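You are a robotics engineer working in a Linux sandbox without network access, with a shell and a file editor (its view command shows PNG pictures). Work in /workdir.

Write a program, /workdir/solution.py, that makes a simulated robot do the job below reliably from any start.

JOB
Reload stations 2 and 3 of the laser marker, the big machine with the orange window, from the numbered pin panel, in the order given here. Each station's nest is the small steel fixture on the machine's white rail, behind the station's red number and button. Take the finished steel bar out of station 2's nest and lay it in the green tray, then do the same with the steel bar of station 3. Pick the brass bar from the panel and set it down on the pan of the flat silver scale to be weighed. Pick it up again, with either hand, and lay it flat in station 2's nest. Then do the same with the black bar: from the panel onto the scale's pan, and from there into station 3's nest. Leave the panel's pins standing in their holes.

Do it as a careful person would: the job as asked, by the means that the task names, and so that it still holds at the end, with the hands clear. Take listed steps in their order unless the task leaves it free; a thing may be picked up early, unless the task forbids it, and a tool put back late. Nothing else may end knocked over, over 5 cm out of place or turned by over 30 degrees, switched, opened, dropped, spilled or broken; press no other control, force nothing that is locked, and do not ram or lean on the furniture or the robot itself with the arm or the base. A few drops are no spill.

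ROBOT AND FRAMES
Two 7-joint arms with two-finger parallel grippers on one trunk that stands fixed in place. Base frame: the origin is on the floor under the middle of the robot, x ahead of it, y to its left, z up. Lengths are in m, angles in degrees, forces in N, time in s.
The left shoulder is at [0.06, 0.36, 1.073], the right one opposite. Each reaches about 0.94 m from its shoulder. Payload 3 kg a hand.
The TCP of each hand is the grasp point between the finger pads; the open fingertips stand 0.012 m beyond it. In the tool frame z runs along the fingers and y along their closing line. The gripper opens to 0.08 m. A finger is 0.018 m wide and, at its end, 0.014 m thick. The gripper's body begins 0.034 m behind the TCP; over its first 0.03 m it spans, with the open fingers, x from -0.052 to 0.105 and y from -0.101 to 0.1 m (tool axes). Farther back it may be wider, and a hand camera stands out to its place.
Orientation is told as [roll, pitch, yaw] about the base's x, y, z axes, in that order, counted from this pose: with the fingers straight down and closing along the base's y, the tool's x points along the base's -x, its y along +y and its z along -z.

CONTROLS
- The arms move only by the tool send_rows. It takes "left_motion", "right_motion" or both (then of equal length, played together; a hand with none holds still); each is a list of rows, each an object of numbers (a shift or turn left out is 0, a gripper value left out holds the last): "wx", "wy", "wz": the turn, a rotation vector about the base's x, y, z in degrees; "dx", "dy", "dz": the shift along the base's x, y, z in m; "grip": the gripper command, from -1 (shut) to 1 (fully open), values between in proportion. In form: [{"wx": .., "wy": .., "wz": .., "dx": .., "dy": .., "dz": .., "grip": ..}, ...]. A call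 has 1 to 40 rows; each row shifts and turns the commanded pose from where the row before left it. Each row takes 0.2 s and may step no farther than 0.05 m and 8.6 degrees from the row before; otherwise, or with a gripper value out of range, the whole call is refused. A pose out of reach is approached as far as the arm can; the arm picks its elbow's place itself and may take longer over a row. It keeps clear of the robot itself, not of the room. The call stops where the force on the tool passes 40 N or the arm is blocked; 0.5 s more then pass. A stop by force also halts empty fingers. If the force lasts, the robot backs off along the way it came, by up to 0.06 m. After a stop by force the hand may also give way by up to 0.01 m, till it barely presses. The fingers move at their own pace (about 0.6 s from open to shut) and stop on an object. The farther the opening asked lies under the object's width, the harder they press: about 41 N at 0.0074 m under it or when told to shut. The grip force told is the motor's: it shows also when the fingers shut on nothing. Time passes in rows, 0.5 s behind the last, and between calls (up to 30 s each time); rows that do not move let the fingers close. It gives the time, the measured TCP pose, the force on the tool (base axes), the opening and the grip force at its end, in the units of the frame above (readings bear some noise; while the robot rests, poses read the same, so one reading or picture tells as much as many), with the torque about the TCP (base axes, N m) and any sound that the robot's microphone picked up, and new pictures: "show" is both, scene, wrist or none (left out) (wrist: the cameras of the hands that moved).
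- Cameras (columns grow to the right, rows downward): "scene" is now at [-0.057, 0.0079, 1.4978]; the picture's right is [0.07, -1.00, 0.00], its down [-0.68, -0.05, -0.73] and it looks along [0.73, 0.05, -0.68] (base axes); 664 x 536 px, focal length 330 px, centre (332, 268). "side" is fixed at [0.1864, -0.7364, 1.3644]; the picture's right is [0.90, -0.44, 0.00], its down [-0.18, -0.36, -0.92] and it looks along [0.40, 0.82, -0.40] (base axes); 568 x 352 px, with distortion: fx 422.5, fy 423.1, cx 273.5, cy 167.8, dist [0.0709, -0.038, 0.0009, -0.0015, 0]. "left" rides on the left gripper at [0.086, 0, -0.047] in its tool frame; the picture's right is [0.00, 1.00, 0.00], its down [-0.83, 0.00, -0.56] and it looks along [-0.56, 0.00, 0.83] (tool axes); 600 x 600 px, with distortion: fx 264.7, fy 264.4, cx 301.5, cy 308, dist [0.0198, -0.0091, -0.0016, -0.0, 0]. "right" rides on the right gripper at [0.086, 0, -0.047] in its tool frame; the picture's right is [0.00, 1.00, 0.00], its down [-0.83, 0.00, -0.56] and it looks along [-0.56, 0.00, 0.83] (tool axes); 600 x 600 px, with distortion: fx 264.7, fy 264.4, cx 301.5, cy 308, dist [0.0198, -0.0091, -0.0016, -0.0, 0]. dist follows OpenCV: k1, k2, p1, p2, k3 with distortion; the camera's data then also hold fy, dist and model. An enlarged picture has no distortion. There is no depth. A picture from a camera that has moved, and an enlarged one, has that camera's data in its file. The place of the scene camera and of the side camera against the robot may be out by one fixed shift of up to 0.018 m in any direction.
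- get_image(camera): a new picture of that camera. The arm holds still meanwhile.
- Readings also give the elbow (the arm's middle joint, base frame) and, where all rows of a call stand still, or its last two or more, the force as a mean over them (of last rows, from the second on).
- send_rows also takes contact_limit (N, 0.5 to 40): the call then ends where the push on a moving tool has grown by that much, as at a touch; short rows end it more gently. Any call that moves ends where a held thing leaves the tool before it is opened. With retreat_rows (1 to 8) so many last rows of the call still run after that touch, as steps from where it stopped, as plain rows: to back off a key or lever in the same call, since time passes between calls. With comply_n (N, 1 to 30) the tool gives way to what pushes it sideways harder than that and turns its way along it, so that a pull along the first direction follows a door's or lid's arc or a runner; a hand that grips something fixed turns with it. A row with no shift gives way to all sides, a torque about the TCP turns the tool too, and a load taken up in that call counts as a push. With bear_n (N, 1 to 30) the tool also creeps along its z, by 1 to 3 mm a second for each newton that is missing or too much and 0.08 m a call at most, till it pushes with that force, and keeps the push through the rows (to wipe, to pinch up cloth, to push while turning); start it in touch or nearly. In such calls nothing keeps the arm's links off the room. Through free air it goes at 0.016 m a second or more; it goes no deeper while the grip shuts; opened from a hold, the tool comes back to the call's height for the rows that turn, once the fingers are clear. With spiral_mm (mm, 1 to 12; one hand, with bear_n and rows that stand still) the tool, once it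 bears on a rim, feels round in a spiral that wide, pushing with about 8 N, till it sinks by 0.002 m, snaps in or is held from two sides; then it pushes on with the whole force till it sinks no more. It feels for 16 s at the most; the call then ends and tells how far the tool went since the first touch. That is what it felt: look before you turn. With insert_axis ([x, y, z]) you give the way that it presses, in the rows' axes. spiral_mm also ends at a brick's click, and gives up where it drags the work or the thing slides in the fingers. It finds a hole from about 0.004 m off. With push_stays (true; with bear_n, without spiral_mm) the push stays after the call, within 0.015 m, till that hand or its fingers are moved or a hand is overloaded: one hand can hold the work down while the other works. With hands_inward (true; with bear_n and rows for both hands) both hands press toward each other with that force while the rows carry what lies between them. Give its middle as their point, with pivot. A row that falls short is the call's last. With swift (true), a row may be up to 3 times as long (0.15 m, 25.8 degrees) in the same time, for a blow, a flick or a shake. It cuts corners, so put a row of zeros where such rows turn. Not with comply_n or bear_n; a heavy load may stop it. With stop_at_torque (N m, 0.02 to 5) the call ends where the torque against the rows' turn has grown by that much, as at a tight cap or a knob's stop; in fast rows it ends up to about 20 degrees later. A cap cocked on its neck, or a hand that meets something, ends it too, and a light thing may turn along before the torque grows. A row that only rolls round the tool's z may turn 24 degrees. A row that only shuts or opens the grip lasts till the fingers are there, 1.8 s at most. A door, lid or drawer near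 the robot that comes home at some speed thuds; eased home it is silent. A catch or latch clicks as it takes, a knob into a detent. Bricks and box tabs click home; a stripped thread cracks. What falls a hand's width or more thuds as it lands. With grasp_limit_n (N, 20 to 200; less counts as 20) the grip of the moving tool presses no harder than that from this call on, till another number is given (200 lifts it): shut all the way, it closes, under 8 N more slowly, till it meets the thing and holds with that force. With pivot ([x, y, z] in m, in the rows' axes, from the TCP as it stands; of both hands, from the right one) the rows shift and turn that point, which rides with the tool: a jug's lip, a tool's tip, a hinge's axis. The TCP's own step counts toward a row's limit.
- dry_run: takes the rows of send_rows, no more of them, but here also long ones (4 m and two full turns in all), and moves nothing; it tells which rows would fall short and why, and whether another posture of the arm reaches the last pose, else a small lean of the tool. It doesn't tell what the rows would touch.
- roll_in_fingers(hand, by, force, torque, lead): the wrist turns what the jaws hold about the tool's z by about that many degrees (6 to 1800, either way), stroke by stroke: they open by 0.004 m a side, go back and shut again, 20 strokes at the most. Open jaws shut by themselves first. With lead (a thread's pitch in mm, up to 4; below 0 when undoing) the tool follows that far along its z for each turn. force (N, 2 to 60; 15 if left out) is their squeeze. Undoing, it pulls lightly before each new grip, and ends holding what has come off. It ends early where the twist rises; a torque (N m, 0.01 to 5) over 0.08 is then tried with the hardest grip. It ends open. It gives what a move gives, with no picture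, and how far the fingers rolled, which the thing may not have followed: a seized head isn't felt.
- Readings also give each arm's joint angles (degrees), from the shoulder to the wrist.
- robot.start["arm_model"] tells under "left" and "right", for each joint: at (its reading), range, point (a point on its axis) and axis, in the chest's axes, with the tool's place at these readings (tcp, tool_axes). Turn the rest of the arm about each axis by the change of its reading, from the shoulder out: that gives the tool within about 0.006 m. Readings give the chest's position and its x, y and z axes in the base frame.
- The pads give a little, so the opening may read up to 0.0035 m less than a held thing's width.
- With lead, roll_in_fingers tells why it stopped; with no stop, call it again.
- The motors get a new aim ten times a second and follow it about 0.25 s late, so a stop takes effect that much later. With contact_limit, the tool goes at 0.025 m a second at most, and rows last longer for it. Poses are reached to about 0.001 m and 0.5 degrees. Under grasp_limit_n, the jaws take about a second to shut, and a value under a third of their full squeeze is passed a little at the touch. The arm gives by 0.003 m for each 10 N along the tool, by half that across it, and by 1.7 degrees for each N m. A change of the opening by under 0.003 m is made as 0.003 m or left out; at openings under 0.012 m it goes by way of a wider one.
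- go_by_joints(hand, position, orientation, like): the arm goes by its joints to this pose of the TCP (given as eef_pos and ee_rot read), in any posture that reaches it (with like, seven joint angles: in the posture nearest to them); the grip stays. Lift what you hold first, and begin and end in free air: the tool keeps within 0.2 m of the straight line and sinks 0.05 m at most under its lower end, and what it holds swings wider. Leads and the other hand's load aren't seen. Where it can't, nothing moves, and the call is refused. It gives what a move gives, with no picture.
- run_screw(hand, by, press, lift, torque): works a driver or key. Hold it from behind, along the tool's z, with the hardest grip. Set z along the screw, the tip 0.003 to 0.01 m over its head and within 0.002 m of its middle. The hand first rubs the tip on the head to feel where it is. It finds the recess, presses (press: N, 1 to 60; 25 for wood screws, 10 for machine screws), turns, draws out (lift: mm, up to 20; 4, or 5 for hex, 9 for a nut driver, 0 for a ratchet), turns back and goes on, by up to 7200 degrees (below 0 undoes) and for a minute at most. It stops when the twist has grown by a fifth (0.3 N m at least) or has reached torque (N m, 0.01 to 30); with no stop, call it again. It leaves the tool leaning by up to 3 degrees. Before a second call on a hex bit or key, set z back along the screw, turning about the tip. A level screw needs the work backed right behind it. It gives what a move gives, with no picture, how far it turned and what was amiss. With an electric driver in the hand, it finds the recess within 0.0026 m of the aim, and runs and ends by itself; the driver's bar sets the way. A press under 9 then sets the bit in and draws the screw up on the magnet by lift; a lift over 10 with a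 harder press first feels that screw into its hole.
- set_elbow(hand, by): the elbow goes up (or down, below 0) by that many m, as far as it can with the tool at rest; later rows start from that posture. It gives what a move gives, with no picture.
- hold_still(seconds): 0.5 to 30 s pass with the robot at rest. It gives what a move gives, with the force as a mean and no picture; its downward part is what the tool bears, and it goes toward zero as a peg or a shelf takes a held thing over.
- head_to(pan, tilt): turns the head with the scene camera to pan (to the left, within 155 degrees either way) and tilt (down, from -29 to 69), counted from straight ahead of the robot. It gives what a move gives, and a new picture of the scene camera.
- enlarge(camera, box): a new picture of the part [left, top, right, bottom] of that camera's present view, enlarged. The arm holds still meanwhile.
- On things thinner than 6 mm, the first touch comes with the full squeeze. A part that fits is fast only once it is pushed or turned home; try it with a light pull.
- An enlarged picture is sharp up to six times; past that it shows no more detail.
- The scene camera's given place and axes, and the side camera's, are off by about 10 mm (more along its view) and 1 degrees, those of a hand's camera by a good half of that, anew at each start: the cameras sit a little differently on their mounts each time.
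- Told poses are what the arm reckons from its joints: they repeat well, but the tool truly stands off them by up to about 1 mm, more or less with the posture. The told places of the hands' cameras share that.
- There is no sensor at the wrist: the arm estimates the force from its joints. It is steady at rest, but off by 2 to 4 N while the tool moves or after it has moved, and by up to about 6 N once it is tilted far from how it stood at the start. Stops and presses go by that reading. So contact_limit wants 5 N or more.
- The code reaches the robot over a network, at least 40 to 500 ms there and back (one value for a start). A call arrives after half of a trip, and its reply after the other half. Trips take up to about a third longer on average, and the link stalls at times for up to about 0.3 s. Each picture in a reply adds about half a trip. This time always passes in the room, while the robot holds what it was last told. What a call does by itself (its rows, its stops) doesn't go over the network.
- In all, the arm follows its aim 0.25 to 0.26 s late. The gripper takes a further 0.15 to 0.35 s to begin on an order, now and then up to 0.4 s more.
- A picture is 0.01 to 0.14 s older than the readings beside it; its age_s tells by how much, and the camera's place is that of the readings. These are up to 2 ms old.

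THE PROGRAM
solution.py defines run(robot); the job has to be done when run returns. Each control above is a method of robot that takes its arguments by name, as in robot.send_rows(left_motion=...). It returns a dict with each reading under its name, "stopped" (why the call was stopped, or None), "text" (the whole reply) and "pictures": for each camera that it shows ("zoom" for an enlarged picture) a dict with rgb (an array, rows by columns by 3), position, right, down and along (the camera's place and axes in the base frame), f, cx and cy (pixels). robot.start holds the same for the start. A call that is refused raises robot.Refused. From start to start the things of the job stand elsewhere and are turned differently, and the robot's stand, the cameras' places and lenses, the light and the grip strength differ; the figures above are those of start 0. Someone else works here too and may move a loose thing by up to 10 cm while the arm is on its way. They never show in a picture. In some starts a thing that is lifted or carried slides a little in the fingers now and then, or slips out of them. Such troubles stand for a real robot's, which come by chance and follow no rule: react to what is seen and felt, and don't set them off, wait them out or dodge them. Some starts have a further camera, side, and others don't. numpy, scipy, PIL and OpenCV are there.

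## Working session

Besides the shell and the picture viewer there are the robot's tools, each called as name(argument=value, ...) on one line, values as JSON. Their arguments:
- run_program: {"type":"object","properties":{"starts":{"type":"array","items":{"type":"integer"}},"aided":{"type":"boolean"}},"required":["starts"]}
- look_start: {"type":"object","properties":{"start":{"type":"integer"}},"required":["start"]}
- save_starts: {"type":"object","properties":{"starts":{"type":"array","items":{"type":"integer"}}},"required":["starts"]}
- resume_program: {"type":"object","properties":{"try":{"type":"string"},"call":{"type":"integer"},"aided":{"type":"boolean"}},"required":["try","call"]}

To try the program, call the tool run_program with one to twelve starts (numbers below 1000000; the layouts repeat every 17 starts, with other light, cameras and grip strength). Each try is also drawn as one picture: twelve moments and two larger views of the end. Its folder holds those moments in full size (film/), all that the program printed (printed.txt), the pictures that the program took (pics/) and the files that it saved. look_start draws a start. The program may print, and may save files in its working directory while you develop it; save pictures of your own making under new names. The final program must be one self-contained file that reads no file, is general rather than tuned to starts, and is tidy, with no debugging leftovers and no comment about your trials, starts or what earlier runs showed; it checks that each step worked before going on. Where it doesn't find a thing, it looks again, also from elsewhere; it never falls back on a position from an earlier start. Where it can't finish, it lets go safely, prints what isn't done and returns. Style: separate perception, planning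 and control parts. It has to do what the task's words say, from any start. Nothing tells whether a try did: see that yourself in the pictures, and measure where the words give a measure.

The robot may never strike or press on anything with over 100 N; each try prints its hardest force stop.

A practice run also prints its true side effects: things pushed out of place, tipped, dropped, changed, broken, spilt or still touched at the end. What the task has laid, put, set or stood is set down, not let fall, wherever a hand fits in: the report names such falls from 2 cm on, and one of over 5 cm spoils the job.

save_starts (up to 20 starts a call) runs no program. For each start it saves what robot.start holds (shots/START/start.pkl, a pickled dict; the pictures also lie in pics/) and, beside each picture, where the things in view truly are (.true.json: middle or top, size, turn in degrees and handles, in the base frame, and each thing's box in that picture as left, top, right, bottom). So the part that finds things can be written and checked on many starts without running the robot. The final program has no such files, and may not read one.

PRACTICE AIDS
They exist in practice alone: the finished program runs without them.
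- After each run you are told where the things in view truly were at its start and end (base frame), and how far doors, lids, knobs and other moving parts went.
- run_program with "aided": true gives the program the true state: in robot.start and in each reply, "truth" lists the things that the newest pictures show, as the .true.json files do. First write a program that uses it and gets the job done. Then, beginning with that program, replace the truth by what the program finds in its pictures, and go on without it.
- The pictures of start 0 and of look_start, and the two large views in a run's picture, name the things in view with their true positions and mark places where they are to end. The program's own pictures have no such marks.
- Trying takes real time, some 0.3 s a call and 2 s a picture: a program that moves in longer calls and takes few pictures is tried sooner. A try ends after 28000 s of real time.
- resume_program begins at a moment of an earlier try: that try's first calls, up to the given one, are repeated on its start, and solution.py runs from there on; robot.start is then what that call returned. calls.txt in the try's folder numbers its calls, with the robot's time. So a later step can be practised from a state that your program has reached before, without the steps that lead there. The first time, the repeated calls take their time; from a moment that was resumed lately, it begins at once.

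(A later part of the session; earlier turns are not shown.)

```bash
cd /workdir; cat src/f_control.py src/g_scout.py
```

```text
# ----------------------------------------------------------------------------
# Control
# ----------------------------------------------------------------------------

TOUCH_FORCE = 6     # N, at which a hand that feels its way stops
GUARD_FORCE = 12    # N, at which a hand stops that expects to meet nothing


class Trouble(Exception):
    """A step can't be done."""


class Mishap(Trouble):
    """A step went wrong, and may be tried again."""


class Slipped(Mishap):
    """The bar has left the fingers at this pose."""

    def __init__(self, pose):
        super().__init__("the bar slipped out of the fingers")
        self.pose = pose


def rows_for(start, end, step=0.035):
    shift = place_of(end) - place_of(start)
    twist = Rotation.from_matrix(end[:3, :3] @ start[:3, :3].T).as_rotvec(degrees=True)
    count = max(1, int(np.ceil(max(np.linalg.norm(shift) / step, np.linalg.norm(twist) / 8))))
    return count * [dict(zip(("dx", "dy", "dz", "wx", "wy", "wz"), (np.r_[shift, twist] / count).tolist()))]


class Arm:
    """One arm with its gripper and its camera."""

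    def __init__(self, robot, side):
        self.robot, self.side = robot, side
        self.read(robot.start)
        self.aim = self.tool    # the commanded pose, from which rows are counted
        self.mount = None       # the camera's pose in the tool frame
        self.cast = None        # the camera's gain for each colour
        self.load = None        # the held bar's pose in the tool frame

    def read(self, reply):
        self.tool = make_pose(reply[f"{self.side}_eef_pos"], turn(*reply[f"{self.side}_ee_rot"]) @ FINGERS_DOWN)
        self.opening = reply[f"{self.side}_opening"]

    def send(self, rows, **limits):
        """Plays the rows and tells whether they were stopped by a force."""
        stopped = None
        while rows and not stopped:
            reply = self.robot.send_rows(**{f"{self.side}_motion": rows[:40]}, **limits)
            self.read(reply)
            rows, stopped = rows[40:], reply["stopped"]
        if stopped:
            self.aim = self.tool
        if self.load is not None and (self.opening < 0.003 or "left the tool" in (stopped or "")):
            load, self.load = self.load, None
            raise Slipped(self.tool @ load)
        return bool(stopped)

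    def move(self, pose, step=0.035, exact=False, **limits):
        """Goes straight to a pose. An exact move also makes up for the present lag of the arm."""
        for from_tool in (exact, True):
            rows = rows_for(self.tool if from_tool else self.aim, pose, step)
            self.aim = pose
            if self.send(rows, **limits):
                raise Mishap("the hand met something")
            if distance(place_of(self.tool), place_of(pose)) < 0.004 and angle_between(self.tool, pose) < 3:
                return
        self.aim = self.tool
        raise Mishap("the hand can't reach its aim")

    def rise_to(self, height):
        if height_of(self.aim) < height - 0.5 * MM:
            self.move(at_height(self.aim, height), step=0.02)

    def travel(self, pose, height):
        """Goes to a pose by a way that runs level, no lower than this height, and gently down from there."""
        self.rise_to(height)
        level = at_height(pose, max(height, height_of(pose)))
        if distance(place_of(level), place_of(self.aim)) > 0.5 * MM or angle_between(level, self.aim) > 0.2:
            self.move(level)
        if height_of(pose) < height:
            self.move(pose, step=0.005, contact_limit=GUARD_FORCE)

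    def come_down(self, pose, heights):
        """Goes down over a pose in stages, each of which mends the miss of the one before."""
        for height in heights:
            self.move(shifted(pose, height * UP), step=0.005, exact=True, contact_limit=GUARD_FORCE)

    def feel_to(self, pose):
        """Goes slowly toward a pose, and tells whether it met something on the way."""
        start, self.aim = self.aim, pose
        return self.send(rows_for(start, pose, MM), contact_limit=TOUCH_FORCE)

    def feel_down_to(self, height):
        return self.feel_to(at_height(self.aim, height))

    def open_to(self, opening):
        self.load = None
        self.send([{"grip": min(2 * opening / FULL_OPENING - 1, 1)}])

    def let_go(self):
        self.open_to(self.opening + FINGER_ROOM)

    def can_reach(self, pose):
        reply = self.robot.dry_run(**{f"{self.side}_motion": rows_for(self.aim, pose)})
        return "fall short" not in reply["text"]

    def picture(self, box):
        return self.robot.enlarge(camera=self.side, box=[int(edge) for edge in box])["pictures"]["zoom"]

    def look(self, point=None, span=0.0):
        """The hand camera's whole view, or its part that spans this much around a point."""
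        camera = self.robot.start["pictures"][self.side]
        size = np.array(np.shape(camera["rgb"])[1::-1])
        box = [0, 0, *size]
        if point is not None:
            whole = View(camera, self.tool @ self.mount)
            half = np.clip(span / whole.pixel_size(point), size.min() / 6, size.min()) // 2
            centre = np.clip(whole.project(point), half, size - half).astype(int)
            box = [*(centre - half), *(centre + half)]
        return hand_view(self.picture(box), self.tool, self.opening, self.mount, self.cast)

    def calibrate(self):
        """Finds the camera's true place on the hand and its colour cast from the look of the fingers."""
        for swing in (30, -60, 30):
            shots = []
            for opening, box in ((FULL_OPENING, (70, 140, 530, 600)), (FINGER_GAP, (150, 300, 450, 600))):
                self.open_to(opening)
                shots.append((self.picture(box), self.opening))
            self.mount = find_camera_mount(shots, inverse(self.tool) @ camera_pose(shots[-1][0]))
            if self.mount is not None:
                self.cast = find_colour_cast(*shots[-1], self.mount)
                return
            self.move(make_pose(place_of(self.aim), turn(z=swing) @ self.aim[:3, :3]))
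        raise Trouble(f"the {self.side} camera doesn't show the fingers")

    def rest(self):
        self.travel(hand_pose(REST[self.side], 0), REST[self.side][2] - 0.04)


# ----------------------------------------------------------------------------
# Looking around with the hand cameras
# ----------------------------------------------------------------------------

SCALE_ROAM = 0.13   # how far from its last known place the scale is looked for
BAR_ROAM = 0.20     # the same for a bar


@dataclass(eq=False)
class Bar:
    """A bar, the station that it comes from or goes to, and how it was last seen."""
    metal: str
    station: int
    pose: np.ndarray
    stance: Stance = FLAT
    seated: bool = False    # in its station's nest
    grips_tried: int = 0    # where it lies now


class Scout:
    """Takes the cameras to where they see a thing, and keeps what they have found."""

    def __init__(self):
        self.nests, self.slots, self.bars = {}, {}, []
        self.tray = self.scale = None

    @property
    def heading(self):
        """The hands work along the rail, pointing away from the robot."""
        return nearest_heading(self.nests[2], 0)

    def safe_height(self, arm):
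        """The left hand works between the panel and the scale, the right one on the machine's side."""
        return height_of(self.slots[1] if arm.side == "left" else self.nests[2]) + CARRY_HEIGHT

    def least_lean(self, arm, pose):
        """The least lean with which a hand can work at a pose."""
        beyond = shifted(pose, turn(z=self.heading) @ (0.03, -0.01, 0))
        return next((lean for lean in LEANS if arm.can_reach(over(beyond, LOOK_HEIGHT, self.heading, lean))),
                    LEANS[-1])

    def has_room(self, tool, width):
        """Whether a hand that closes on this width stays off the controls, the pins and the panel."""
        obstacles = ([(nest, *control) for nest in self.nests.values() for control in NEST_CONTROLS]
                     + [(slot, *pin) for slot in self.slots.values() for pin in SLOT_PINS]
                     + [(self.scale, TARE_BUTTON, TARE_RADIUS)])
        obstacles = [(transform(pose, np.multiply(place, MM)), radius * MM) for pose, place, radius in obstacles]
        return fingers_miss(tool, width, obstacles) and body_misses(tool, self.slots[3], PANEL_CORNERS)

    def survey(self, arms):
        """Finds the rail and the panel by their numbers, and the tray and the scale."""
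        discs = []
        for side, position, heading in SURVEY:
            arm = arms[side]
            arm.move(hand_pose(position, heading, -15))
            view = arm.look()
            discs += self.read_discs(arm, view)
            arm.rest()
            self.nests, stations_read = find_row(discs, RAIL)
            self.slots, _ = find_row(discs, PANEL)
            if discs:
                level = np.median([disc.place(RAIL)[2] for disc in discs]) - 0.03
                if self.tray is None:
                    self.tray = find_tray(view, level, 0.08)
                if self.scale is None:
                    self.scale = find_scale(view, make_pose(view.on_level(view.centre, level)), 0.3, 0.08)
            if not self.missing() and {2, 3} <= stations_read:
                return
        if self.missing():
            raise Trouble(f"{self.missing()[0]} is not in sight")

    def missing(self):
        things = {"the rail": self.nests or None, "the panel": self.slots or None,
                  "the tray": self.tray, "the scale": self.scale}
        return [name for name, thing in things.items() if thing is None]

    @staticmethod
    def read_discs(arm, view):
        discs = []
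        for spot in find_red_spots(view):
            point = place_of(view.pose) + 0.3 * view.ray(spot)
            close = arm.look(point)
            discs.append(read_disc(close, close.project(point)))
        return [disc for disc in discs if disc]

    def seek(self, arm, tool, find, name):
        """Looks from this pose of the hand, and then from others, until find gives something."""
        for outlook in outlooks(tool):
            if arm.can_reach(outlook):
                arm.travel(outlook, self.safe_height(arm))
                found = find()
                if found is not None:
                    return found
        raise Trouble(f"{name} is not in sight")

    def locate_nest(self, arm, tool, station, radius=0.003):
        guess = self.nests[station]
        self.nests[station] = self.seek(
            arm, tool, lambda: find_nest(arm.look(place_of(guess), 0.085 + 2 * radius), guess, radius),
            f"the nest of station {station}")
        return self.nests[station]

    def locate_tray(self, arm, tool):
        tray = self.seek(arm, tool, lambda: find_tray(arm.look(), height_of(self.tray), 0.012), "the tray")
        self.tray = facing(tray, heading_of(self.tray))
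        return self.tray

    def locate_scale(self, arm, tool):
        self.scale = self.seek(arm, tool, lambda: find_scale(arm.look(), self.scale, SCALE_ROAM, 0.015, 40), "the scale")
        return self.scale

    def is_seated(self, bar):
        offset = inverse(self.nests[bar.station]) @ bar.pose
        return bar.stance is FLAT and np.linalg.norm(place_of(offset)) < 5 * MM and abs(nearest_heading(offset, 0)) < 6

    def sight_bar(self, arm, view, bar, ruled_out):
        """What seems to be a bar in a wide view, at its own level or else wherever it can have fallen, or None."""
        taken = [(place_of(other.pose), 0.012) for other in self.bars + ruled_out if other is not bar]
        taken += [(place_of(nest), 0.04) for station, nest in self.nests.items() if station != bar.station]

        def possible(pose):
            pixel = view.project(place_of(pose))
            return (place_of(inverse(self.nests[bar.station]) @ pose)[1] > -0.02    # not inside the machine
                    and all(distance(view.on_level(pixel, place[2]), place) > room for place, room in taken))

        lowest, highest = height_of(self.tray) - 0.006, self.safe_height(arm) - CARRY_HEIGHT + 0.008
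        searches = [(FLAT, height_of(bar.pose), 0)] if height_of(bar.pose) < highest else []
        searches += [(stance, (lowest + highest) / 2, (highest - lowest) / 2) for stance in (FLAT, ON_EDGE)]
        best, seen = 0, None
        for stance, level, leeway in searches:
            guess = make_pose(place_of(at_height(bar.pose, level)), turn(z=self.heading))
            fits = find_bars(view, bar.metal, stance, guess, BAR_ROAM, leeway, possible=possible)
            if fits and fits[0].support > best:
                best, seen = fits[0].support, Bar(bar.metal, bar.station, fits[0].pose, stance)
            if best > 0.8:
                break
        return seen

    def locate_bar(self, arm, bar, lean):
        """Finds a bar from above, and brings the hand down to a close look that confirms it."""
        ruled_out = []

        def find():
            view = arm.look()
            seen = self.sight_bar(arm, view, bar, ruled_out)
            if seen is None:
                return None
            hover = over(seen.pose, HOVER_HEIGHT, self.heading, lean)
            if not body_misses(hover, self.slots[3], PANEL_CORNERS):
                hover = at_height(hover, height_of(self.slots[3]))
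            if arm.can_reach(hover):
                arm.travel(hover, self.safe_height(arm))
                if self.look_closely(arm, seen, 0.02, 0.028, [view]):
                    return seen
            ruled_out.append(seen)
            return None

        tool = hand_pose(place_of(bar.pose) + LOOK_HEIGHT * UP, self.heading, lean)
        seen = self.seek(arm, at_height(tool, max(height_of(tool), self.safe_height(arm))), find, f"the {bar.metal} bar")
        if distance(place_of(seen.pose), place_of(bar.pose)) > 0.005:
            bar.grips_tried = 0
        bar.pose, bar.stance, bar.seated = seen.pose, seen.stance, self.is_seated(seen)

    @staticmethod
    def look_closely(arm, bar, radius, leeway, earlier_views=()):
        """Whether a bar is seen near its pose, which is then brought up to date. Earlier views settle its height."""
        view = arm.look(place_of(bar.pose), 0.08 + 2 * radius)
        fits = find_bars(view, bar.metal, bar.stance, bar.pose, radius, leeway, swing=9)
        if fits:
            earlier = [(other, bar.stance.outline) for other in earlier_views]
            bar.pose = max(fits, key=lambda fit: fit.support + sum(
                rate_outline([pair], fit.pose).support / 2 for pair in earlier)).pose
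        return bool(fits)

    @staticmethod
    def look_at_load(arm, bar):
        """Brings the held bar's pose up to date, since it may have slid between the pads."""
        expected = arm.tool @ arm.load
        fits = find_bars(arm.look(place_of(expected), 0.07), bar.metal, bar.stance, expected, 0.008, 0.006, swing=0)
        if fits:
            arm.load = inverse(arm.tool) @ fits[0].pose
```

```bash
cd /workdir; cat src/h_job.py; cat dev/inject.py; cat dev/odd.py
```

```text
# ----------------------------------------------------------------------------
# The job
# ----------------------------------------------------------------------------

ATTEMPTS = 8


class Job:
    """The steps of the job, each of which takes a bar somewhere and checks that it lies there."""

    def __init__(self, robot):
        self.robot = robot
        self.arms = {side: Arm(robot, side) for side in ("left", "right")}
        self.left, self.right = self.arms.values()
        self.scout = Scout()
        self.leans = {}     # with which the right hand reaches each station
        self.weighed = None

    def steps(self):
        return [
            ("find the stations, the panel, the tray and the scale", self.survey),
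            ("lay the steel bar of station 2 in the tray", partial(self.unload, 2, 0.035)),
            ("lay the steel bar of station 3 in the tray", partial(self.unload, 3, -0.035)),
            ("weigh the brass bar", partial(self.weigh, "brass", 2)),
            ("lay the brass bar in station 2", self.reload),
            ("weigh the black bar", partial(self.weigh, "black", 3)),
            ("lay the black bar in station 3", self.reload),
        ]

    def survey(self):
        for arm in self.arms.values():
            arm.calibrate()
        self.scout.survey(self.arms)

    def unload(self, station, offset):
        arm, scout = self.right, self.scout
        lean = self.leans[station] = scout.least_lean(arm, scout.nests[station])
        nest = scout.locate_nest(arm, over(scout.nests[station], LOOK_HEIGHT, scout.heading, lean), station, 0.018)
        bar = Bar("steel", station, nest, seated=True)
        scout.bars.append(bar)
        self.transfer(arm, bar, lean, partial(self.put_in_tray, offset=offset))

    def weigh(self, metal, station):
        self.right.rest()
        middle = self.scout.slots[3]
        bar = Bar(metal, station, middle)
        self.scout.bars.append(bar)
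        self.transfer(self.left, bar, self.scout.least_lean(self.left, middle), self.put_on_scale)
        self.left.rest()
        self.robot.hold_still(seconds=2)
        self.weighed = bar

    def reload(self):
        self.transfer(self.right, self.weighed, self.leans[self.weighed.station], self.put_in_nest)

    def transfer(self, arm, bar, lean, put):
        """Picks a bar up and puts it down, and after a mishap starts again from where the bar is."""
        for attempt in range(1, ATTEMPTS + 1):
            try:
                if arm.load is None:
                    self.pick(arm, bar, lean)
                return put(arm, bar)
            except Mishap as mishap:
                if isinstance(mishap, Slipped):
                    bar.pose = facing(mishap.pose, 0)
                if attempt == ATTEMPTS:
                    raise

    def finish(self):
        """Sets down on the pan what a hand still holds, and takes the hands out of the way."""
        for arm in sorted(self.arms.values(), key=lambda arm: arm.load is not None):
            try:
                if arm.load is not None:
                    self.set_down(arm, lying_on(self.scout.scale))
                arm.rest()
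            except (Trouble, self.robot.Refused) as trouble:
                print(f"The {arm.side} hand is not back at rest: {trouble}.")

    # Picking up

    def pick(self, arm, bar, lean):
        """Finds a bar and takes it by the first grip that has not failed where it lies."""
        scout = self.scout
        if abs(arm.opening - FINGER_GAP) > 0.003:
            arm.rise_to(scout.safe_height(arm))
            arm.open_to(FINGER_GAP)
        if not bar.seated:
            scout.locate_bar(arm, bar, lean)
        if bar.seated:
            tool = over(scout.nests[bar.station], CARRY_HEIGHT, scout.heading, lean)
            bar.pose = scout.locate_nest(arm, tool, bar.station)
            choices = grips(bar.pose, FLAT, scout.heading, lean)[:1]
            scout.look_closely(arm, bar, 0.002, 0)
        else:
            choices = [(tool, width) for tool, width in grips(bar.pose, bar.stance, scout.heading, lean)
                       if scout.has_room(tool, width) and arm.can_reach(tool)]
        if not choices:
            raise Trouble(f"the hand has no room to take the {bar.metal} bar")
        bar.seated, bar.grips_tried = False, bar.grips_tried + 1
        self.grasp(arm, bar, *choices[(bar.grips_tried - 1) % len(choices)])
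        bar.grips_tried = 0

    def grasp(self, arm, bar, tool, width):
        """Feels down beside a bar, to what it lies on or into a nest's gap, and closes the fingers."""
        if width != FLAT.width:
            arm.travel(at_height(tool, self.scout.safe_height(arm)), self.scout.safe_height(arm))
            arm.open_to(width + FINGER_ROOM)
        half_height = bar.stance.half_height
        underside = height_of(bar.pose) - half_height
        arm.come_down(with_tips_at(tool, underside + 2 * half_height), (0.010, 0.003))
        touched = arm.feel_down_to(height_of(tool))
        if tip_height(arm.tool) > underside + 0.004:
            raise Mishap(f"the fingers don't get down beside the {bar.metal} bar")
        arm.open_to(0)
        if abs(arm.opening - width) > 0.0035:
            arm.open_to(width + FINGER_ROOM)
            raise Mishap(f"the fingers have missed the {bar.metal} bar")
        held = at_height(bar.pose, tip_height(arm.tool) + half_height) if touched else bar.pose
        arm.load = inverse(arm.tool) @ held

    # Putting down

    def set_down(self, arm, spot):
        """Lowers the load over a spot until it or the fingertips touch, lets go and tells where it lies."""
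        tool = holding_at(spot, arm.load, self.scout.heading)
        tool = with_tips_at(tool, max(tip_height(tool), height_of(spot) - HALF_HEIGHT))
        arm.travel(shifted(tool, 0.012 * UP), self.scout.safe_height(arm))
        if not arm.feel_down_to(height_of(tool) - 0.025):
            raise Mishap("there is nothing under the bar to set it on")
        held = facing(arm.tool @ arm.load, 0)
        lying = at_height(held, min(height_of(held), tip_height(arm.tool) + HALF_HEIGHT))
        arm.rise_to(height_of(arm.tool) + MM)  # so that the opening fingers don't drag the surface along
        arm.let_go()
        return lying

    @staticmethod
    def tip_over(arm, bar):
        """Lays a bar that stands on its edge between the fingers flat, by a push that rises along its side."""
        way, start = arm.aim[:3, 1], with_tips_at(arm.aim, height_of(bar.pose) + 0.002)
        arm.move(start, exact=True)
        arm.feel_to(shifted(start, 0.005 * way))
        arm.feel_to(shifted(start, 0.016 * way + 0.008 * UP))
        bar.pose, bar.stance = shifted(bar.pose, (ON_EDGE.half_height + HALF_HEIGHT) * way), FLAT

    def put_on(self, arm, bar, surface, locate, size, offset):
        """Lays a bar on a loose thing, which locate finds, and checks that it lies inside this size."""
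        height = self.scout.safe_height(arm)
        tool = at_height(holding_at(lying_on(surface, offset), arm.load, self.scout.heading), height)
        bar.pose = self.set_down(arm, lying_on(locate(arm, tool), offset))
        if bar.stance is ON_EDGE and arm.opening < FINGER_GAP:
            self.tip_over(arm, bar)
        arm.rise_to(height_of(bar.pose) + CARRY_HEIGHT)
        flat = bar.stance is FLAT and self.scout.look_closely(arm, bar, 0.015, 0.002)
        if not (flat and lies_within(bar.pose, locate(arm, at_height(arm.aim, height)), **size)):
            raise Mishap(f"the {bar.metal} bar doesn't lie where it should")

    def put_in_tray(self, arm, bar, offset):
        self.put_on(arm, bar, self.scout.tray, self.scout.locate_tray, TRAY_FLOOR, (0, offset))

    def put_on_scale(self, arm, bar, offset=0.0):
        self.put_on(arm, bar, self.scout.scale, self.scout.locate_scale, PAN, (offset, 0))

    def put_in_nest(self, arm, bar):
        """Seats a bar in its nest. One that is held amiss goes back on the pan, for a better grip."""
        scout = self.scout
        if not (fits_a_nest(arm.load, bar.stance) and any(self.lower_into_nest(arm, bar, aim) for aim in NEST_AIMS)):
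            self.put_on_scale(arm, bar, -0.02)
            raise Mishap(f"the {bar.metal} bar doesn't go into the nest of station {bar.station}")
        arm.let_go()
        bar.pose = nest = scout.locate_nest(arm, at_height(arm.aim, scout.safe_height(arm)), bar.station)
        if not (scout.look_closely(arm, bar, 0.002, 0) and lies_within(bar.pose, nest, **SEAT)):
            raise Mishap(f"the {bar.metal} bar is not seated in the nest of station {bar.station}")

    def lower_into_nest(self, arm, bar, aim):
        """Whether the held bar goes down onto the seat at this place in its nest's frame."""
        scout = self.scout
        ahead = shifted(scout.nests[bar.station], turn(z=scout.heading) @ (0.02, 0, 0))
        tool = at_height(holding_at(ahead, arm.load, scout.heading), height_of(ahead) + HOVER_HEIGHT)
        nest = scout.locate_nest(arm, tool, bar.station)
        scout.look_at_load(arm, bar)
        tool = holding_at(nest @ make_pose(aim), arm.load, scout.heading)
        arm.come_down(tool, (0.022, 0.014, 0.008))
        return arm.feel_down_to(height_of(tool) - 0.006) and height_of(arm.tool) < height_of(tool) + 0.002


def run(robot):
    job = Job(robot)
    steps = job.steps()
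    for done, (_, step) in enumerate(steps):
        try:
            step()
        except (Trouble, robot.Refused) as trouble:
            print(f"Stopped: {trouble}. Not done: {'; '.join(name for name, _ in steps[done:])}.")
            break
    job.finish()


# ---- development only: lets go of bars on the way, to practise recovery ----
RNG=None; PLAN={}
_send=Arm.send
def send(s,rows,**limits):
    job=S['job']
    if s.load is not None and not limits and len(rows)>1 and PLAN.get('left',0)>0:
        step=np.array([rows[0].get(k,0) for k in('dx','dy','dz')]); N=job.scout.nests[2]; ok=[]
        for k in range(len(rows)):
            p=place_of(s.tool)+step*(k+1.2); v=place_of(inverse(N)@make_pose(p))[1]
            near=v<.075
            if (near or v>.25) and p[2]>height_of(N)+.015: ok+=[k]*(PLAN['near'] if near else 1)
        if ok and (RNG.random()<.3 or abs(step[2])<.002):
            k=RNG.choice(ok); PLAN['left']-=1; load,s.load=s.load,None
            roll=RNG.uniform(-8,8)*(RNG.random()<.6); ax=(s.tool@load)[:3,0]*roll
            new=[dict(r) for r in rows[:k+2]]; new[max(k-1,0)]['grip']=-.3
            new[0].update({n:new[0].get(n,0)+a*.7 for n,a in zip(('wx','wy','wz'),ax)})
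            if np.linalg.norm([new[0][n] for n in('wx','wy','wz')])>8.5: new[0].update(wx=0,wy=0,wz=0)
            _send(s,new+[{}]); _send(s,[{'grip':-1}]); s.aim=s.tool; log('INJECT',_fmt(s.tool)); raise Slipped(s.tool@load)
    return _send(s,rows,**limits)
Arm.send=send
_transfer=Job.transfer
def transfer(s,arm,bar,lean,put):
    global RNG
    if RNG is None: RNG=np.random.default_rng(int(abs(place_of(s.right.mount)[0])*1e9)%2**31)
    S['job']=s; PLAN.update(left=1,near=RNG.choice([1,6]))
    return _transfer(s,arm,bar,lean,put)
Job.transfer=transfer
def _run(robot):
    job=Job(robot)
    for name,step in job.steps():
        try: step()
        except Trouble as e:
            builtins.print('FAILED',name,':',e); log('! FAILED',name,e)
            if name.startswith('find'): break
            PLAN['left']=0
            for arm in job.arms.values():
                arm.rest()
            if 'station' in name and 'steel' in name and e: continue
    PLAN['left']=0; job.finish()
"""prints what is unusual in the traces of a run"""
import sys,glob,re,numpy as np
for f in sorted(glob.glob(f'/workdir/runs/{sys.argv[1]}_*/trace.txt'),key=lambda f:int(re.findall(r'start(\d+)',f)[0])):
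    L=open(f).read().split('\n'); out=[]; step=''
    for l in L:
        if re.search(r'> (unload|weigh|reload)',l): step=l.split('> ')[1][:11]
        odd=re.search(r' (!|STOP|HEARD|Traceback|tip_over) |MOVED (b|.*\d\d\.)',l) or (' = None #' in l and step)
        m=re.search(r'ERR \[(.*?)\]',l)
        if m and step and np.abs(np.array(m[1].split(),float)).max()>(3.5 if 'scale' in l or 'tray' in l or 'r0.2' in l or 'r0.13' in l else 2): odd=True
        m=re.search(r'shift \[(.*?)\]',l)
        if m and np.abs(np.array(m[1].split(),float)).max()>2: odd=True
        if odd: out.append('   '+step+'|'+re.sub(r'\s+',' ',l)[:150])
    print(f.split('/')[-2],L[-2].split()[:2],'feels',sum('feel_to' in l for l in L),'leans',[l.split('=')[1].strip() for l in L if 'least_lean' in l]); 
    for o in out[:int(sys.argv[2]) if len(sys.argv)>2 else 14]: print(o)
```

```bash
cd /workdir; cat dev/recorder.py; for s in 0 4; do echo "=== $s"; grep -nE "INJECT|FAILED|STOP|HEARD| ! " runs/016_start$s/trace.txt | cut -c1-170; done
```

```text
# ---- development recorder ----
import pickle, time, traceback, builtins
np.set_printoptions(precision=1,suppress=True,linewidth=200)
_f=open('trace.txt','w'); LOG=[]; CALLS=[]; S=dict(clock=0,depth=0,truth=[],calls=0,job=None,seen={})
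def log(*a): builtins.print('%6.1f %3d'%(S['clock'],S['calls']),' '*S['depth'],*a,file=_f,flush=True)
def _fmt(x):
    if isinstance(x,list): return _fmt(x[0]) if x else 'None'
    if isinstance(x,np.ndarray) and x.shape==(4,4): return '(%.1f %.1f %.1f h%.1f)'%(*(x[:3,3]*1e3),heading_of(x))
    if isinstance(x,Fit): return '%s s%.2f n%d'%(_fmt(x.pose),x.support,x.seen)
    if isinstance(x,Bar): return x.metal+_fmt(x.pose)
    if isinstance(x,Arm): return x.side
    if isinstance(x,(int,float,str,bool,np.bool_,type(None))): return str(round(x,4) if isinstance(x,float) else x)
    return ''
def _vs(pose,names):
    c=[t for t in S['truth'] if any(n in t['name'] for n in names) and 'button' not in t['name'] and 'marked' not in t['name'] and t['name']!='parts scale']
    if not c or pose is None: return ''
    pos=lambda t:np.array(t.get('centre',t.get('top')))+([0,0,.003] if 'nest' in t['name'] else 0)
    t=min(c,key=lambda t:distance(pos(t),pose[:3,3]))
    return 'ERR %s %.1f tilt %s'%((pose[:3,3]-pos(t))@turn(z=45)*1e3,(heading_of(pose)-t['yaw']+45)%90-45,t.get('tilt'))
class Rec:
    def __init__(s,r): s.r=r; s.start=r.start; s.Refused=r.Refused
    def __getattr__(s,n):
        def f(**k):
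            o=getattr(s.r,n)(**k); S['calls']+=1; S['clock']=o.get('clock',S['clock'])
            if o.get('truth'):
                S['truth']=o['truth']
                for t in o['truth']:
                    if t['name'] in('done tray','parts scale pan','brass bar','black aluminium bar'):
                        p=np.array(t.get('centre',t.get('top'))); q=S['seen'].get(t['name'],p); S['seen'][t['name']]=p
                        if distance(p,q)>(.0015 if 'bar' not in t['name'] else .01) and ('bar' not in t['name'] or abs(p[2]-q[2])<.003 and p[2]<.9): log('MOVED',t['name'],(p-q)@turn(z=45)*1e3,t['yaw'])
            if o.get('stopped') and 'as was asked' not in o['stopped']: log('STOP',o['stopped'][:80])
            for l in o['text'].split('\n'):
                if 'heard' in l: log('HEARD',l[:80])
            return o
        return f
def _wrap(owner,name,after=None,enter=False):
    fn=owner[name] if isinstance(owner,dict) else getattr(owner,name,None)
    if fn is None: return
    def g(*a,**k):
        args=' '.join(_fmt(x) for x in a).strip()+(' '+_vs(a[2].pose,[' bar']) if name=='grasp' else '')
        if enter: log('>',name,args); S['depth']+=1
        t0=time.process_time()
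        try: r=fn(*a,**k)
        except Exception as e:
            if enter: S['depth']-=1
            log('!',name,repr(e)); raise
        if enter: S['depth']-=1; return r
        if a and isinstance(a[0],View): CALLS.append((name,a[0].n,[('EDGE' if y is ON_EDGE else 'FLAT' if y is FLAT else y) for y in a[1:]],{x:y for x,y in k.items() if x!='possible'},[f.pose for f in r[:1]] if isinstance(r,list) else r))
        log('-',name,'' if after else args,'=',_fmt(r),after(r,*a) if after else '','cpu%.0f'%(time.process_time()-t0) if time.process_time()-t0>3 else ''); return r
    if isinstance(owner,dict): owner[name]=g
    else: setattr(owner,name,g)
_G=globals(); _p=lambda r:r.pose if isinstance(r,Fit) else r
_wrap(_G,'find_nest',lambda r,v,*a:'#%d '%v.n+_vs(r,['nest']))
_wrap(_G,'find_tray',lambda r,v,*a:'#%d '%v.n+_vs(r,['done tray']))
_wrap(_G,'find_scale',lambda r,v,*a:'#%d '%v.n+_vs(r,['scale pan']))
_wrap(_G,'find_bars',lambda r,v,*a:'#%d %s r%g l%.3f '%(v.n,'E'*(a[1] is ON_EDGE),a[3],a[4])+_vs(r[0].pose if r else None,[' bar']))
_wrap(Arm,'feel_to',lambda r,a,d:'%s tips %.1f'%(_fmt(a.tool),tip_height(a.tool)*1e3))
_wrap(Arm,'come_down',lambda r,a,p,h:'miss %s %.2f goal %s'%(((a.tool-p)[:3,3]-h[-1]*UP)@turn(z=45)*1e3,angle_between(a.tool,p),_fmt(p)))
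_wrap(Scout,'least_lean')
for n in [n for n in vars(Job) if n.split('_')[0] in('survey','unload','weigh','reload','pick','put','finish','grasp') and n!='put_on']: _wrap(Job,n,enter=True)
_look=Arm.look
def look(s,*a,**k):
    v=_look(s,*a,**k); v.n=len(LOG)
    LOG.append(dict(png=cv2.imencode('.png',v.raw,[cv2.IMWRITE_PNG_COMPRESSION,1])[1],f=v.focal,c=v.centre+.5,tool=s.tool,mount=s.mount,open=s.opening,load=s.load,side=s.side,truth=S['truth'],clock=S['clock'])); return v
Arm.look=look
_run=run
def run(robot):
    try: _run(Rec(robot))
    except Exception: log(traceback.format_exc()); builtins.print('CRASH')
    finally: log('END'); pickle.dump(LOG,open('views.pkl','wb')); pickle.dump(CALLS,open('finds.pkl','wb'))
=== 0
14:  55.3  54    INJECT (332.0 75.1 965.4 h-135.4)
15:  55.3  54   ! put_in_tray Slipped('the bar slipped out of the fingers')
37: 114.1  99    INJECT (680.7 -407.8 965.7 h-134.6)
38: 114.1  99   ! put_in_tray Slipped('the bar slipped out of the fingers')
42: 129.7 106   ! pick Mishap('the hand met something')
65: 198.1 157    INJECT (629.9 219.7 1008.9 h-135.0)
66: 198.1 157   ! put_on_scale Slipped('the bar slipped out of the fingers')
86: 265.7 206    HEARD heard: thud
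87: 267.1 207    INJECT (872.5 -216.1 963.8 h-134.5)
88: 267.1 207   ! put_in_nest Slipped('the bar slipped out of the fingers')
98: 291.6 223   ! pick Trouble('the brass bar is not in sight')
99: 291.6 223  ! reload Trouble('the brass bar is not in sight')
100: 291.6 223  ! FAILED lay the brass bar in station 2 the brass bar is not in sight
110: 318.4 240    INJECT (670.9 367.5 1008.6 h-134.8)
111: 318.4 240   ! put_on_scale Slipped('the bar slipped out of the fingers')
131: 384.0 287    INJECT (536.0 120.7 964.5 h-135.0)
132: 384.0 287   ! put_in_nest Slipped('the bar slipped out of the fingers')
=== 4
14:  49.8  56    INJECT (761.5 -169.5 966.0 h-134.9)
15:  49.8  56   ! put_in_tray Slipped('the bar slipped out of the fingers')
37: 113.5 104    HEARD heard: thud
38: 113.5 104    INJECT (609.8 -314.4 966.2 h-135.0)
39: 113.5 104   ! put_in_tray Slipped('the bar slipped out of the fingers')
43: 127.5 111   ! pick Mishap('the hand met something')
50: 154.9 126   ! pick Mishap('the hand met something')
54: 170.5 133   ! pick Mishap('the hand met something')
63: 202.5 151   ! pick Mishap('the hand met something')
70: 229.2 166   ! pick Mishap('the hand met something')
77: 256.0 181   ! pick Mishap('the hand met something')
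81: 271.5 188   ! pick Mishap('the hand met something')
82: 271.5 188  ! unload Mishap('the hand met something')
83: 271.5 188  ! FAILED lay the steel bar of station 3 in the tray the hand met something
93: 293.9 206    INJECT (686.2 353.4 1009.6 h-134.7)
94: 293.9 206   ! put_on_scale Slipped('the bar slipped out of the fingers')
115: 360.1 255    INJECT (671.2 -26.1 965.2 h-135.7)
116: 360.1 255   ! put_in_nest Slipped('the bar slipped out of the fingers')
132: 405.8 290   ! put_in_nest Mishap("the brass bar doesn't go into the nest of station 2")
155: 462.1 340    INJECT (610.3 137.8 1009.9 h-135.7)
156: 462.1 340   ! put_on_scale Slipped('the bar slipped out of the fingers')
176: 525.8 390    HEARD heard: thud
177: 527.0 391    INJECT (659.5 -358.4 964.7 h-135.3)
178: 527.0 391   ! put_in_nest Slipped('the bar slipped out of the fingers')
182: 542.8 399   ! pick Mishap('the hand met something')
186: 559.0 406   ! pick Mishap('the hand met something')
190: 575.2 413   ! pick Mishap('the hand met something')
194: 590.9 420   ! pick Mishap('the hand met something')
202: 618.2 433    STOP stopped in row 8 (right hand): the force on the tool passed its limit at 40 N (t
203: 618.2 433   ! pick Mishap('the hand met something')
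207: 634.5 440   ! pick Mishap('the hand met something')
211: 650.2 447   ! pick Mishap('the hand met something')
212: 650.2 447  ! reload Mishap('the hand met something')
213: 650.2 447  ! FAILED lay the black bar in station 3 the hand met something
```

```bash
cd /workdir; sed -n '1,9p;36,83p;176,212p' runs/016_start4/trace.txt | cut -c1-150; cat dev/sv.py
```

```text
   0.0   0  > survey 
  12.7  20   - find_tray  = (420.2 -34.2 875.1 h44.9) #0 ERR [-2.8 -1.7 -3.9] -0.1 tilt None cpu4
  12.7  20   - find_scale  = (601.5 32.8 887.4 h44.9) #0 ERR [-2.6 -3.3 -6.6] -0.1 tilt None cpu6
  31.0  38  > unload 2 0.035
  31.0  41   - least_lean right (822.2 -195.6 922.9 h44.9) = 8  
  34.9  44   - find_nest  = (822.6 -195.4 920.3 h44.9) #26 ERR [ 0.1  0.7 -0.7] -0.1 tilt None 
  34.9  44   > pick right steel(822.6 -195.4 920.3 h44.9) 8
  37.3  47    - find_nest  = (822.6 -195.4 920.7 h44.9) #27 ERR [ 0.1  0.7 -0.3] -0.1 tilt None 
  37.3  48    - find_bars  = (822.4 -195.7 920.7 h44.4) s0.88 n226 #28  r0.002 l0.000 ERR [-0.2  0.6 -0.3] -0.6 tilt 0 
 109.6 100   > put_in_tray right steel(645.9 -372.2 920.2 h44.5)
 113.5 104    HEARD heard: thud
 113.5 104    INJECT (609.8 -314.4 966.2 h-135.0)
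 113.5 104   ! put_in_tray Slipped('the bar slipped out of the fingers')
 113.5 104   > pick right steel(609.6 -314.5 961.8 h44.5) 0
 116.0 108    - find_bars  = None #37  r0.2 l0.028  
 116.0 108    - find_bars  = (607.4 -413.9 877.9 h130.2) s0.58 n264 #37 E r0.2 l0.028 ERR [-139.  -437.9   -4.1] -4.8 tilt 0 
 127.5 111   ! pick Mishap('the hand met something')
 127.5 111   > pick right steel(609.6 -314.5 961.8 h44.5) 0
 131.7 115    - find_bars  = None #38  r0.2 l0.028  cpu3
 131.7 115    - find_bars  = (622.5 -357.7 911.5 h51.5) s0.59 n264 #38 E r0.2 l0.028 ERR [ -88.5 -408.8   29.5] 6.5 tilt 0 
 141.0 119    - find_bars  = None #39 E r0.02 l0.028  
 144.6 123    - find_bars  = None #40  r0.2 l0.028  
 144.6 123    - find_bars  = (575.9 -347.3 878.3 h140.4) s0.58 n234 #40 E r0.2 l0.028 ERR [-114.1 -368.6   -3.7] 5.4 tilt 0 
 154.9 126   ! pick Mishap('the hand met something')
 154.9 126   > pick right steel(609.6 -314.5 961.8 h44.5) 0
 159.1 130    - find_bars  = None #41  r0.2 l0.028  
 159.1 130    - find_bars  = (606.1 -413.6 889.1 h130.0) s0.55 n264 #41 E r0.2 l0.028 ERR [-139.7 -436.8    7.1] -5.0 tilt 0 
 170.5 133   ! pick Mishap('the hand met something')
 170.5 133   > pick right steel(609.6 -314.5 961.8 h44.5) 0
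 174.7 137    - find_bars  = None #42  r0.2 l0.028  
 174.7 137    - find_bars  = None #42 E r0.2 l0.028  
 181.7 140    - find_bars  = None #43  r0.2 l0.028  
 181.7 140    - find_bars  = (619.5 -356.2 926.9 h44.7) s0.71 n264 #43 E r0.2 l0.028 ERR [ -89.5 -405.7   44.9] -0.3 tilt 0 
 188.7 144    - find_bars  = None #44 E r0.02 l0.028  
 192.3 148    - find_bars  = (601.0 -415.8 886.7 h134.5) s0.62 n291 #45  r0.2 l0.028 ERR [-144.8 -434.8    4.7] -0.5 tilt 0 
 192.3 148    - find_bars  = (647.3 -372.7 876.0 h133.9) s0.62 n264 #45 E r0.2 l0.028 ERR [ -81.6 -436.9   -6. ] -1.1 tilt 0 
 202.5 151   ! pick Mishap('the hand met something')
 202.5 151   > pick right steel(609.6 -314.5 961.8 h44.5) 0
 206.7 155    - find_bars  = None #46  r0.2 l0.028  
 206.7 155    - find_bars  = (623.2 -358.2 921.5 h44.8) s0.71 n264 #46 E r0.2 l0.028 ERR [ -88.4 -409.7   39.5] -0.2 tilt 0 
 215.3 159    - find_bars  = None #47 E r0.02 l0.028  
 218.9 163    - find_bars  = None #48  r0.2 l0.028  
 218.9 163    - find_bars  = (575.0 -347.5 880.0 h-39.4) s0.60 n234 #48 E r0.2 l0.028 ERR [-114.9 -368.    -2. ] 5.6 tilt 0 
 229.2 166   ! pick Mishap('the hand met something')
 229.2 166   > pick right steel(609.6 -314.5 961.8 h44.5) 0
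 233.4 170    - find_bars  = None #49  r0.2 l0.028  cpu3
 233.4 170    - find_bars  = (623.6 -358.4 924.0 h44.7) s0.72 n264 #49 E r0.2 l0.028 ERR [ -88.3 -410.2   42. ] -0.3 tilt 0 
 242.1 174    - find_bars  = None #50 E r0.02 l0.028  
 245.7 178    - find_bars  = None #51  r0.2 l0.028  
 245.7 178    - find_bars  = (575.6 -347.1 879.4 h140.7) s0.59 n234 #51 E r0.2 l0.028 ERR [-114.2 -368.2   -2.6] 5.7 tilt 0 
 256.0 181   ! pick Mishap('the hand met something')
 256.0 181   > pick right steel(609.6 -314.5 961.8 h44.5) 0
 260.2 185    - find_bars  = None #52  r0.2 l0.028  
 260.2 185    - find_bars  = (604.3 -413.7 890.7 h134.3) s0.60 n264 #52 E r0.2 l0.028 ERR [-141.  -435.6    8.7] -0.7 tilt 0 
 271.5 188   ! pick Mishap('the hand met something')
 271.5 188  ! unload Mishap('the hand met something')
 271.5 188  ! FAILED lay the steel bar of station 3 in the tray the hand met something
 525.8 390    HEARD heard: thud
 527.0 391    INJECT (659.5 -358.4 964.7 h-135.3)
 527.0 391   ! put_in_nest Slipped('the bar slipped out of the fingers')
 527.0 391   > pick right black(659.5 -358.6 955.6 h44.9) 0
 530.6 396    - find_bars  = None #82  r0.2 l0.028  cpu3
 530.6 396    - find_bars  = (687.3 -324.9 877.4 h-44.5) s0.78 n234 #82 E r0.2 l0.028 ERR [-187.8    4.1  -43.6] 0.5 tilt 0 cpu3
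 542.8 399   ! pick Mishap('the hand met something')
 542.8 399   > pick right black(659.5 -358.6 955.6 h44.9) 0
 547.0 403    - find_bars  = None #83  r0.2 l0.028  cpu3
 547.0 403    - find_bars  = (607.0 -409.8 873.3 h135.1) s0.74 n234 #83 E r0.2 l0.028 ERR [-304.6    0.9  -47.7] 0.1 tilt 0 cpu3
 559.0 406   ! pick Mishap('the hand met something')
 559.0 406   > pick right black(659.5 -358.6 955.6 h44.9) 0
 563.2 410    - find_bars  = None #84  r0.2 l0.028  cpu3
 563.2 410    - find_bars  = (606.9 -410.2 872.2 h135.1) s0.68 n234 #84 E r0.2 l0.028 ERR [-305.     0.7  -48.8] 0.1 tilt 0 cpu3
 575.2 413   ! pick Mishap('the hand met something')
 575.2 413   > pick right black(659.5 -358.6 955.6 h44.9) 0
 579.4 417    - find_bars  = None #85  r0.2 l0.028  
 579.4 417    - find_bars  = (606.5 -409.7 872.7 h135.2) s0.71 n234 #85 E r0.2 l0.028 ERR [-304.9    1.3  -48.3] 0.2 tilt 0 
 590.9 420   ! pick Mishap('the hand met something')
 590.9 420   > pick right black(659.5 -358.6 955.6 h44.9) 0
 595.0 424    - find_bars  = None #86  r0.2 l0.028  cpu3
 595.0 424    - find_bars  = None #86 E r0.2 l0.028  cpu3
 602.5 427    - find_bars  = None #87  r0.2 l0.028  
 602.5 427    - find_bars  = None #87 E r0.2 l0.028  
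 608.2 430    - find_bars  = None #88  r0.2 l0.028  
 608.2 430    - find_bars  = (621.6 -389.7 870.1 h-41.3) s0.69 n234 #88 E r0.2 l0.028 ERR [-280.1    4.7  -50.9] 3.7 tilt 0 
 618.2 433    STOP stopped in row 8 (right hand): the force on the tool passed its limit at 40 N (t
 618.2 433   ! pick Mishap('the hand met something')
 618.2 433   > pick right black(659.5 -358.6 955.6 h44.9) 0
 622.3 437    - find_bars  = None #89  r0.2 l0.028  cpu3
 622.3 437    - find_bars  = (606.8 -409.6 873.4 h135.1) s0.73 n234 #89 E r0.2 l0.028 ERR [-304.6    1.1  -47.6] 0.1 tilt 0 cpu3
 634.5 440   ! pick Mishap('the hand met something')
 634.5 440   > pick right black(659.5 -358.6 955.6 h44.9) 0
 638.7 444    - find_bars  = None #90  r0.2 l0.028  
 638.7 444    - find_bars  = (607.0 -409.7 873.8 h135.2) s0.71 n234 #90 E r0.2 l0.028 ERR [-304.5    0.9  -47.2] 0.2 tilt 0 
 650.2 447   ! pick Mishap('the hand met something')
 650.2 447  ! reload Mishap('the hand met something')
import sys; from lib import *
L=views(sys.argv[1]); ims=[]
for n in map(int,sys.argv[2:]):
    im=vw(L[n]).raw.copy(); cv2.putText(im,str(n),(5,25),0,0.9,(255,0,0),2); ims.append(im)
    print(n,[(t['name'],np.round(t.get('centre',t.get('top')),3),t['yaw'],t.get('tilt')) for t in L[n]['truth'] if ' bar' in t['name']])
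sheet(ims,cols=min(3,len(ims)),size=600 if len(ims)<=3 else 480)
```

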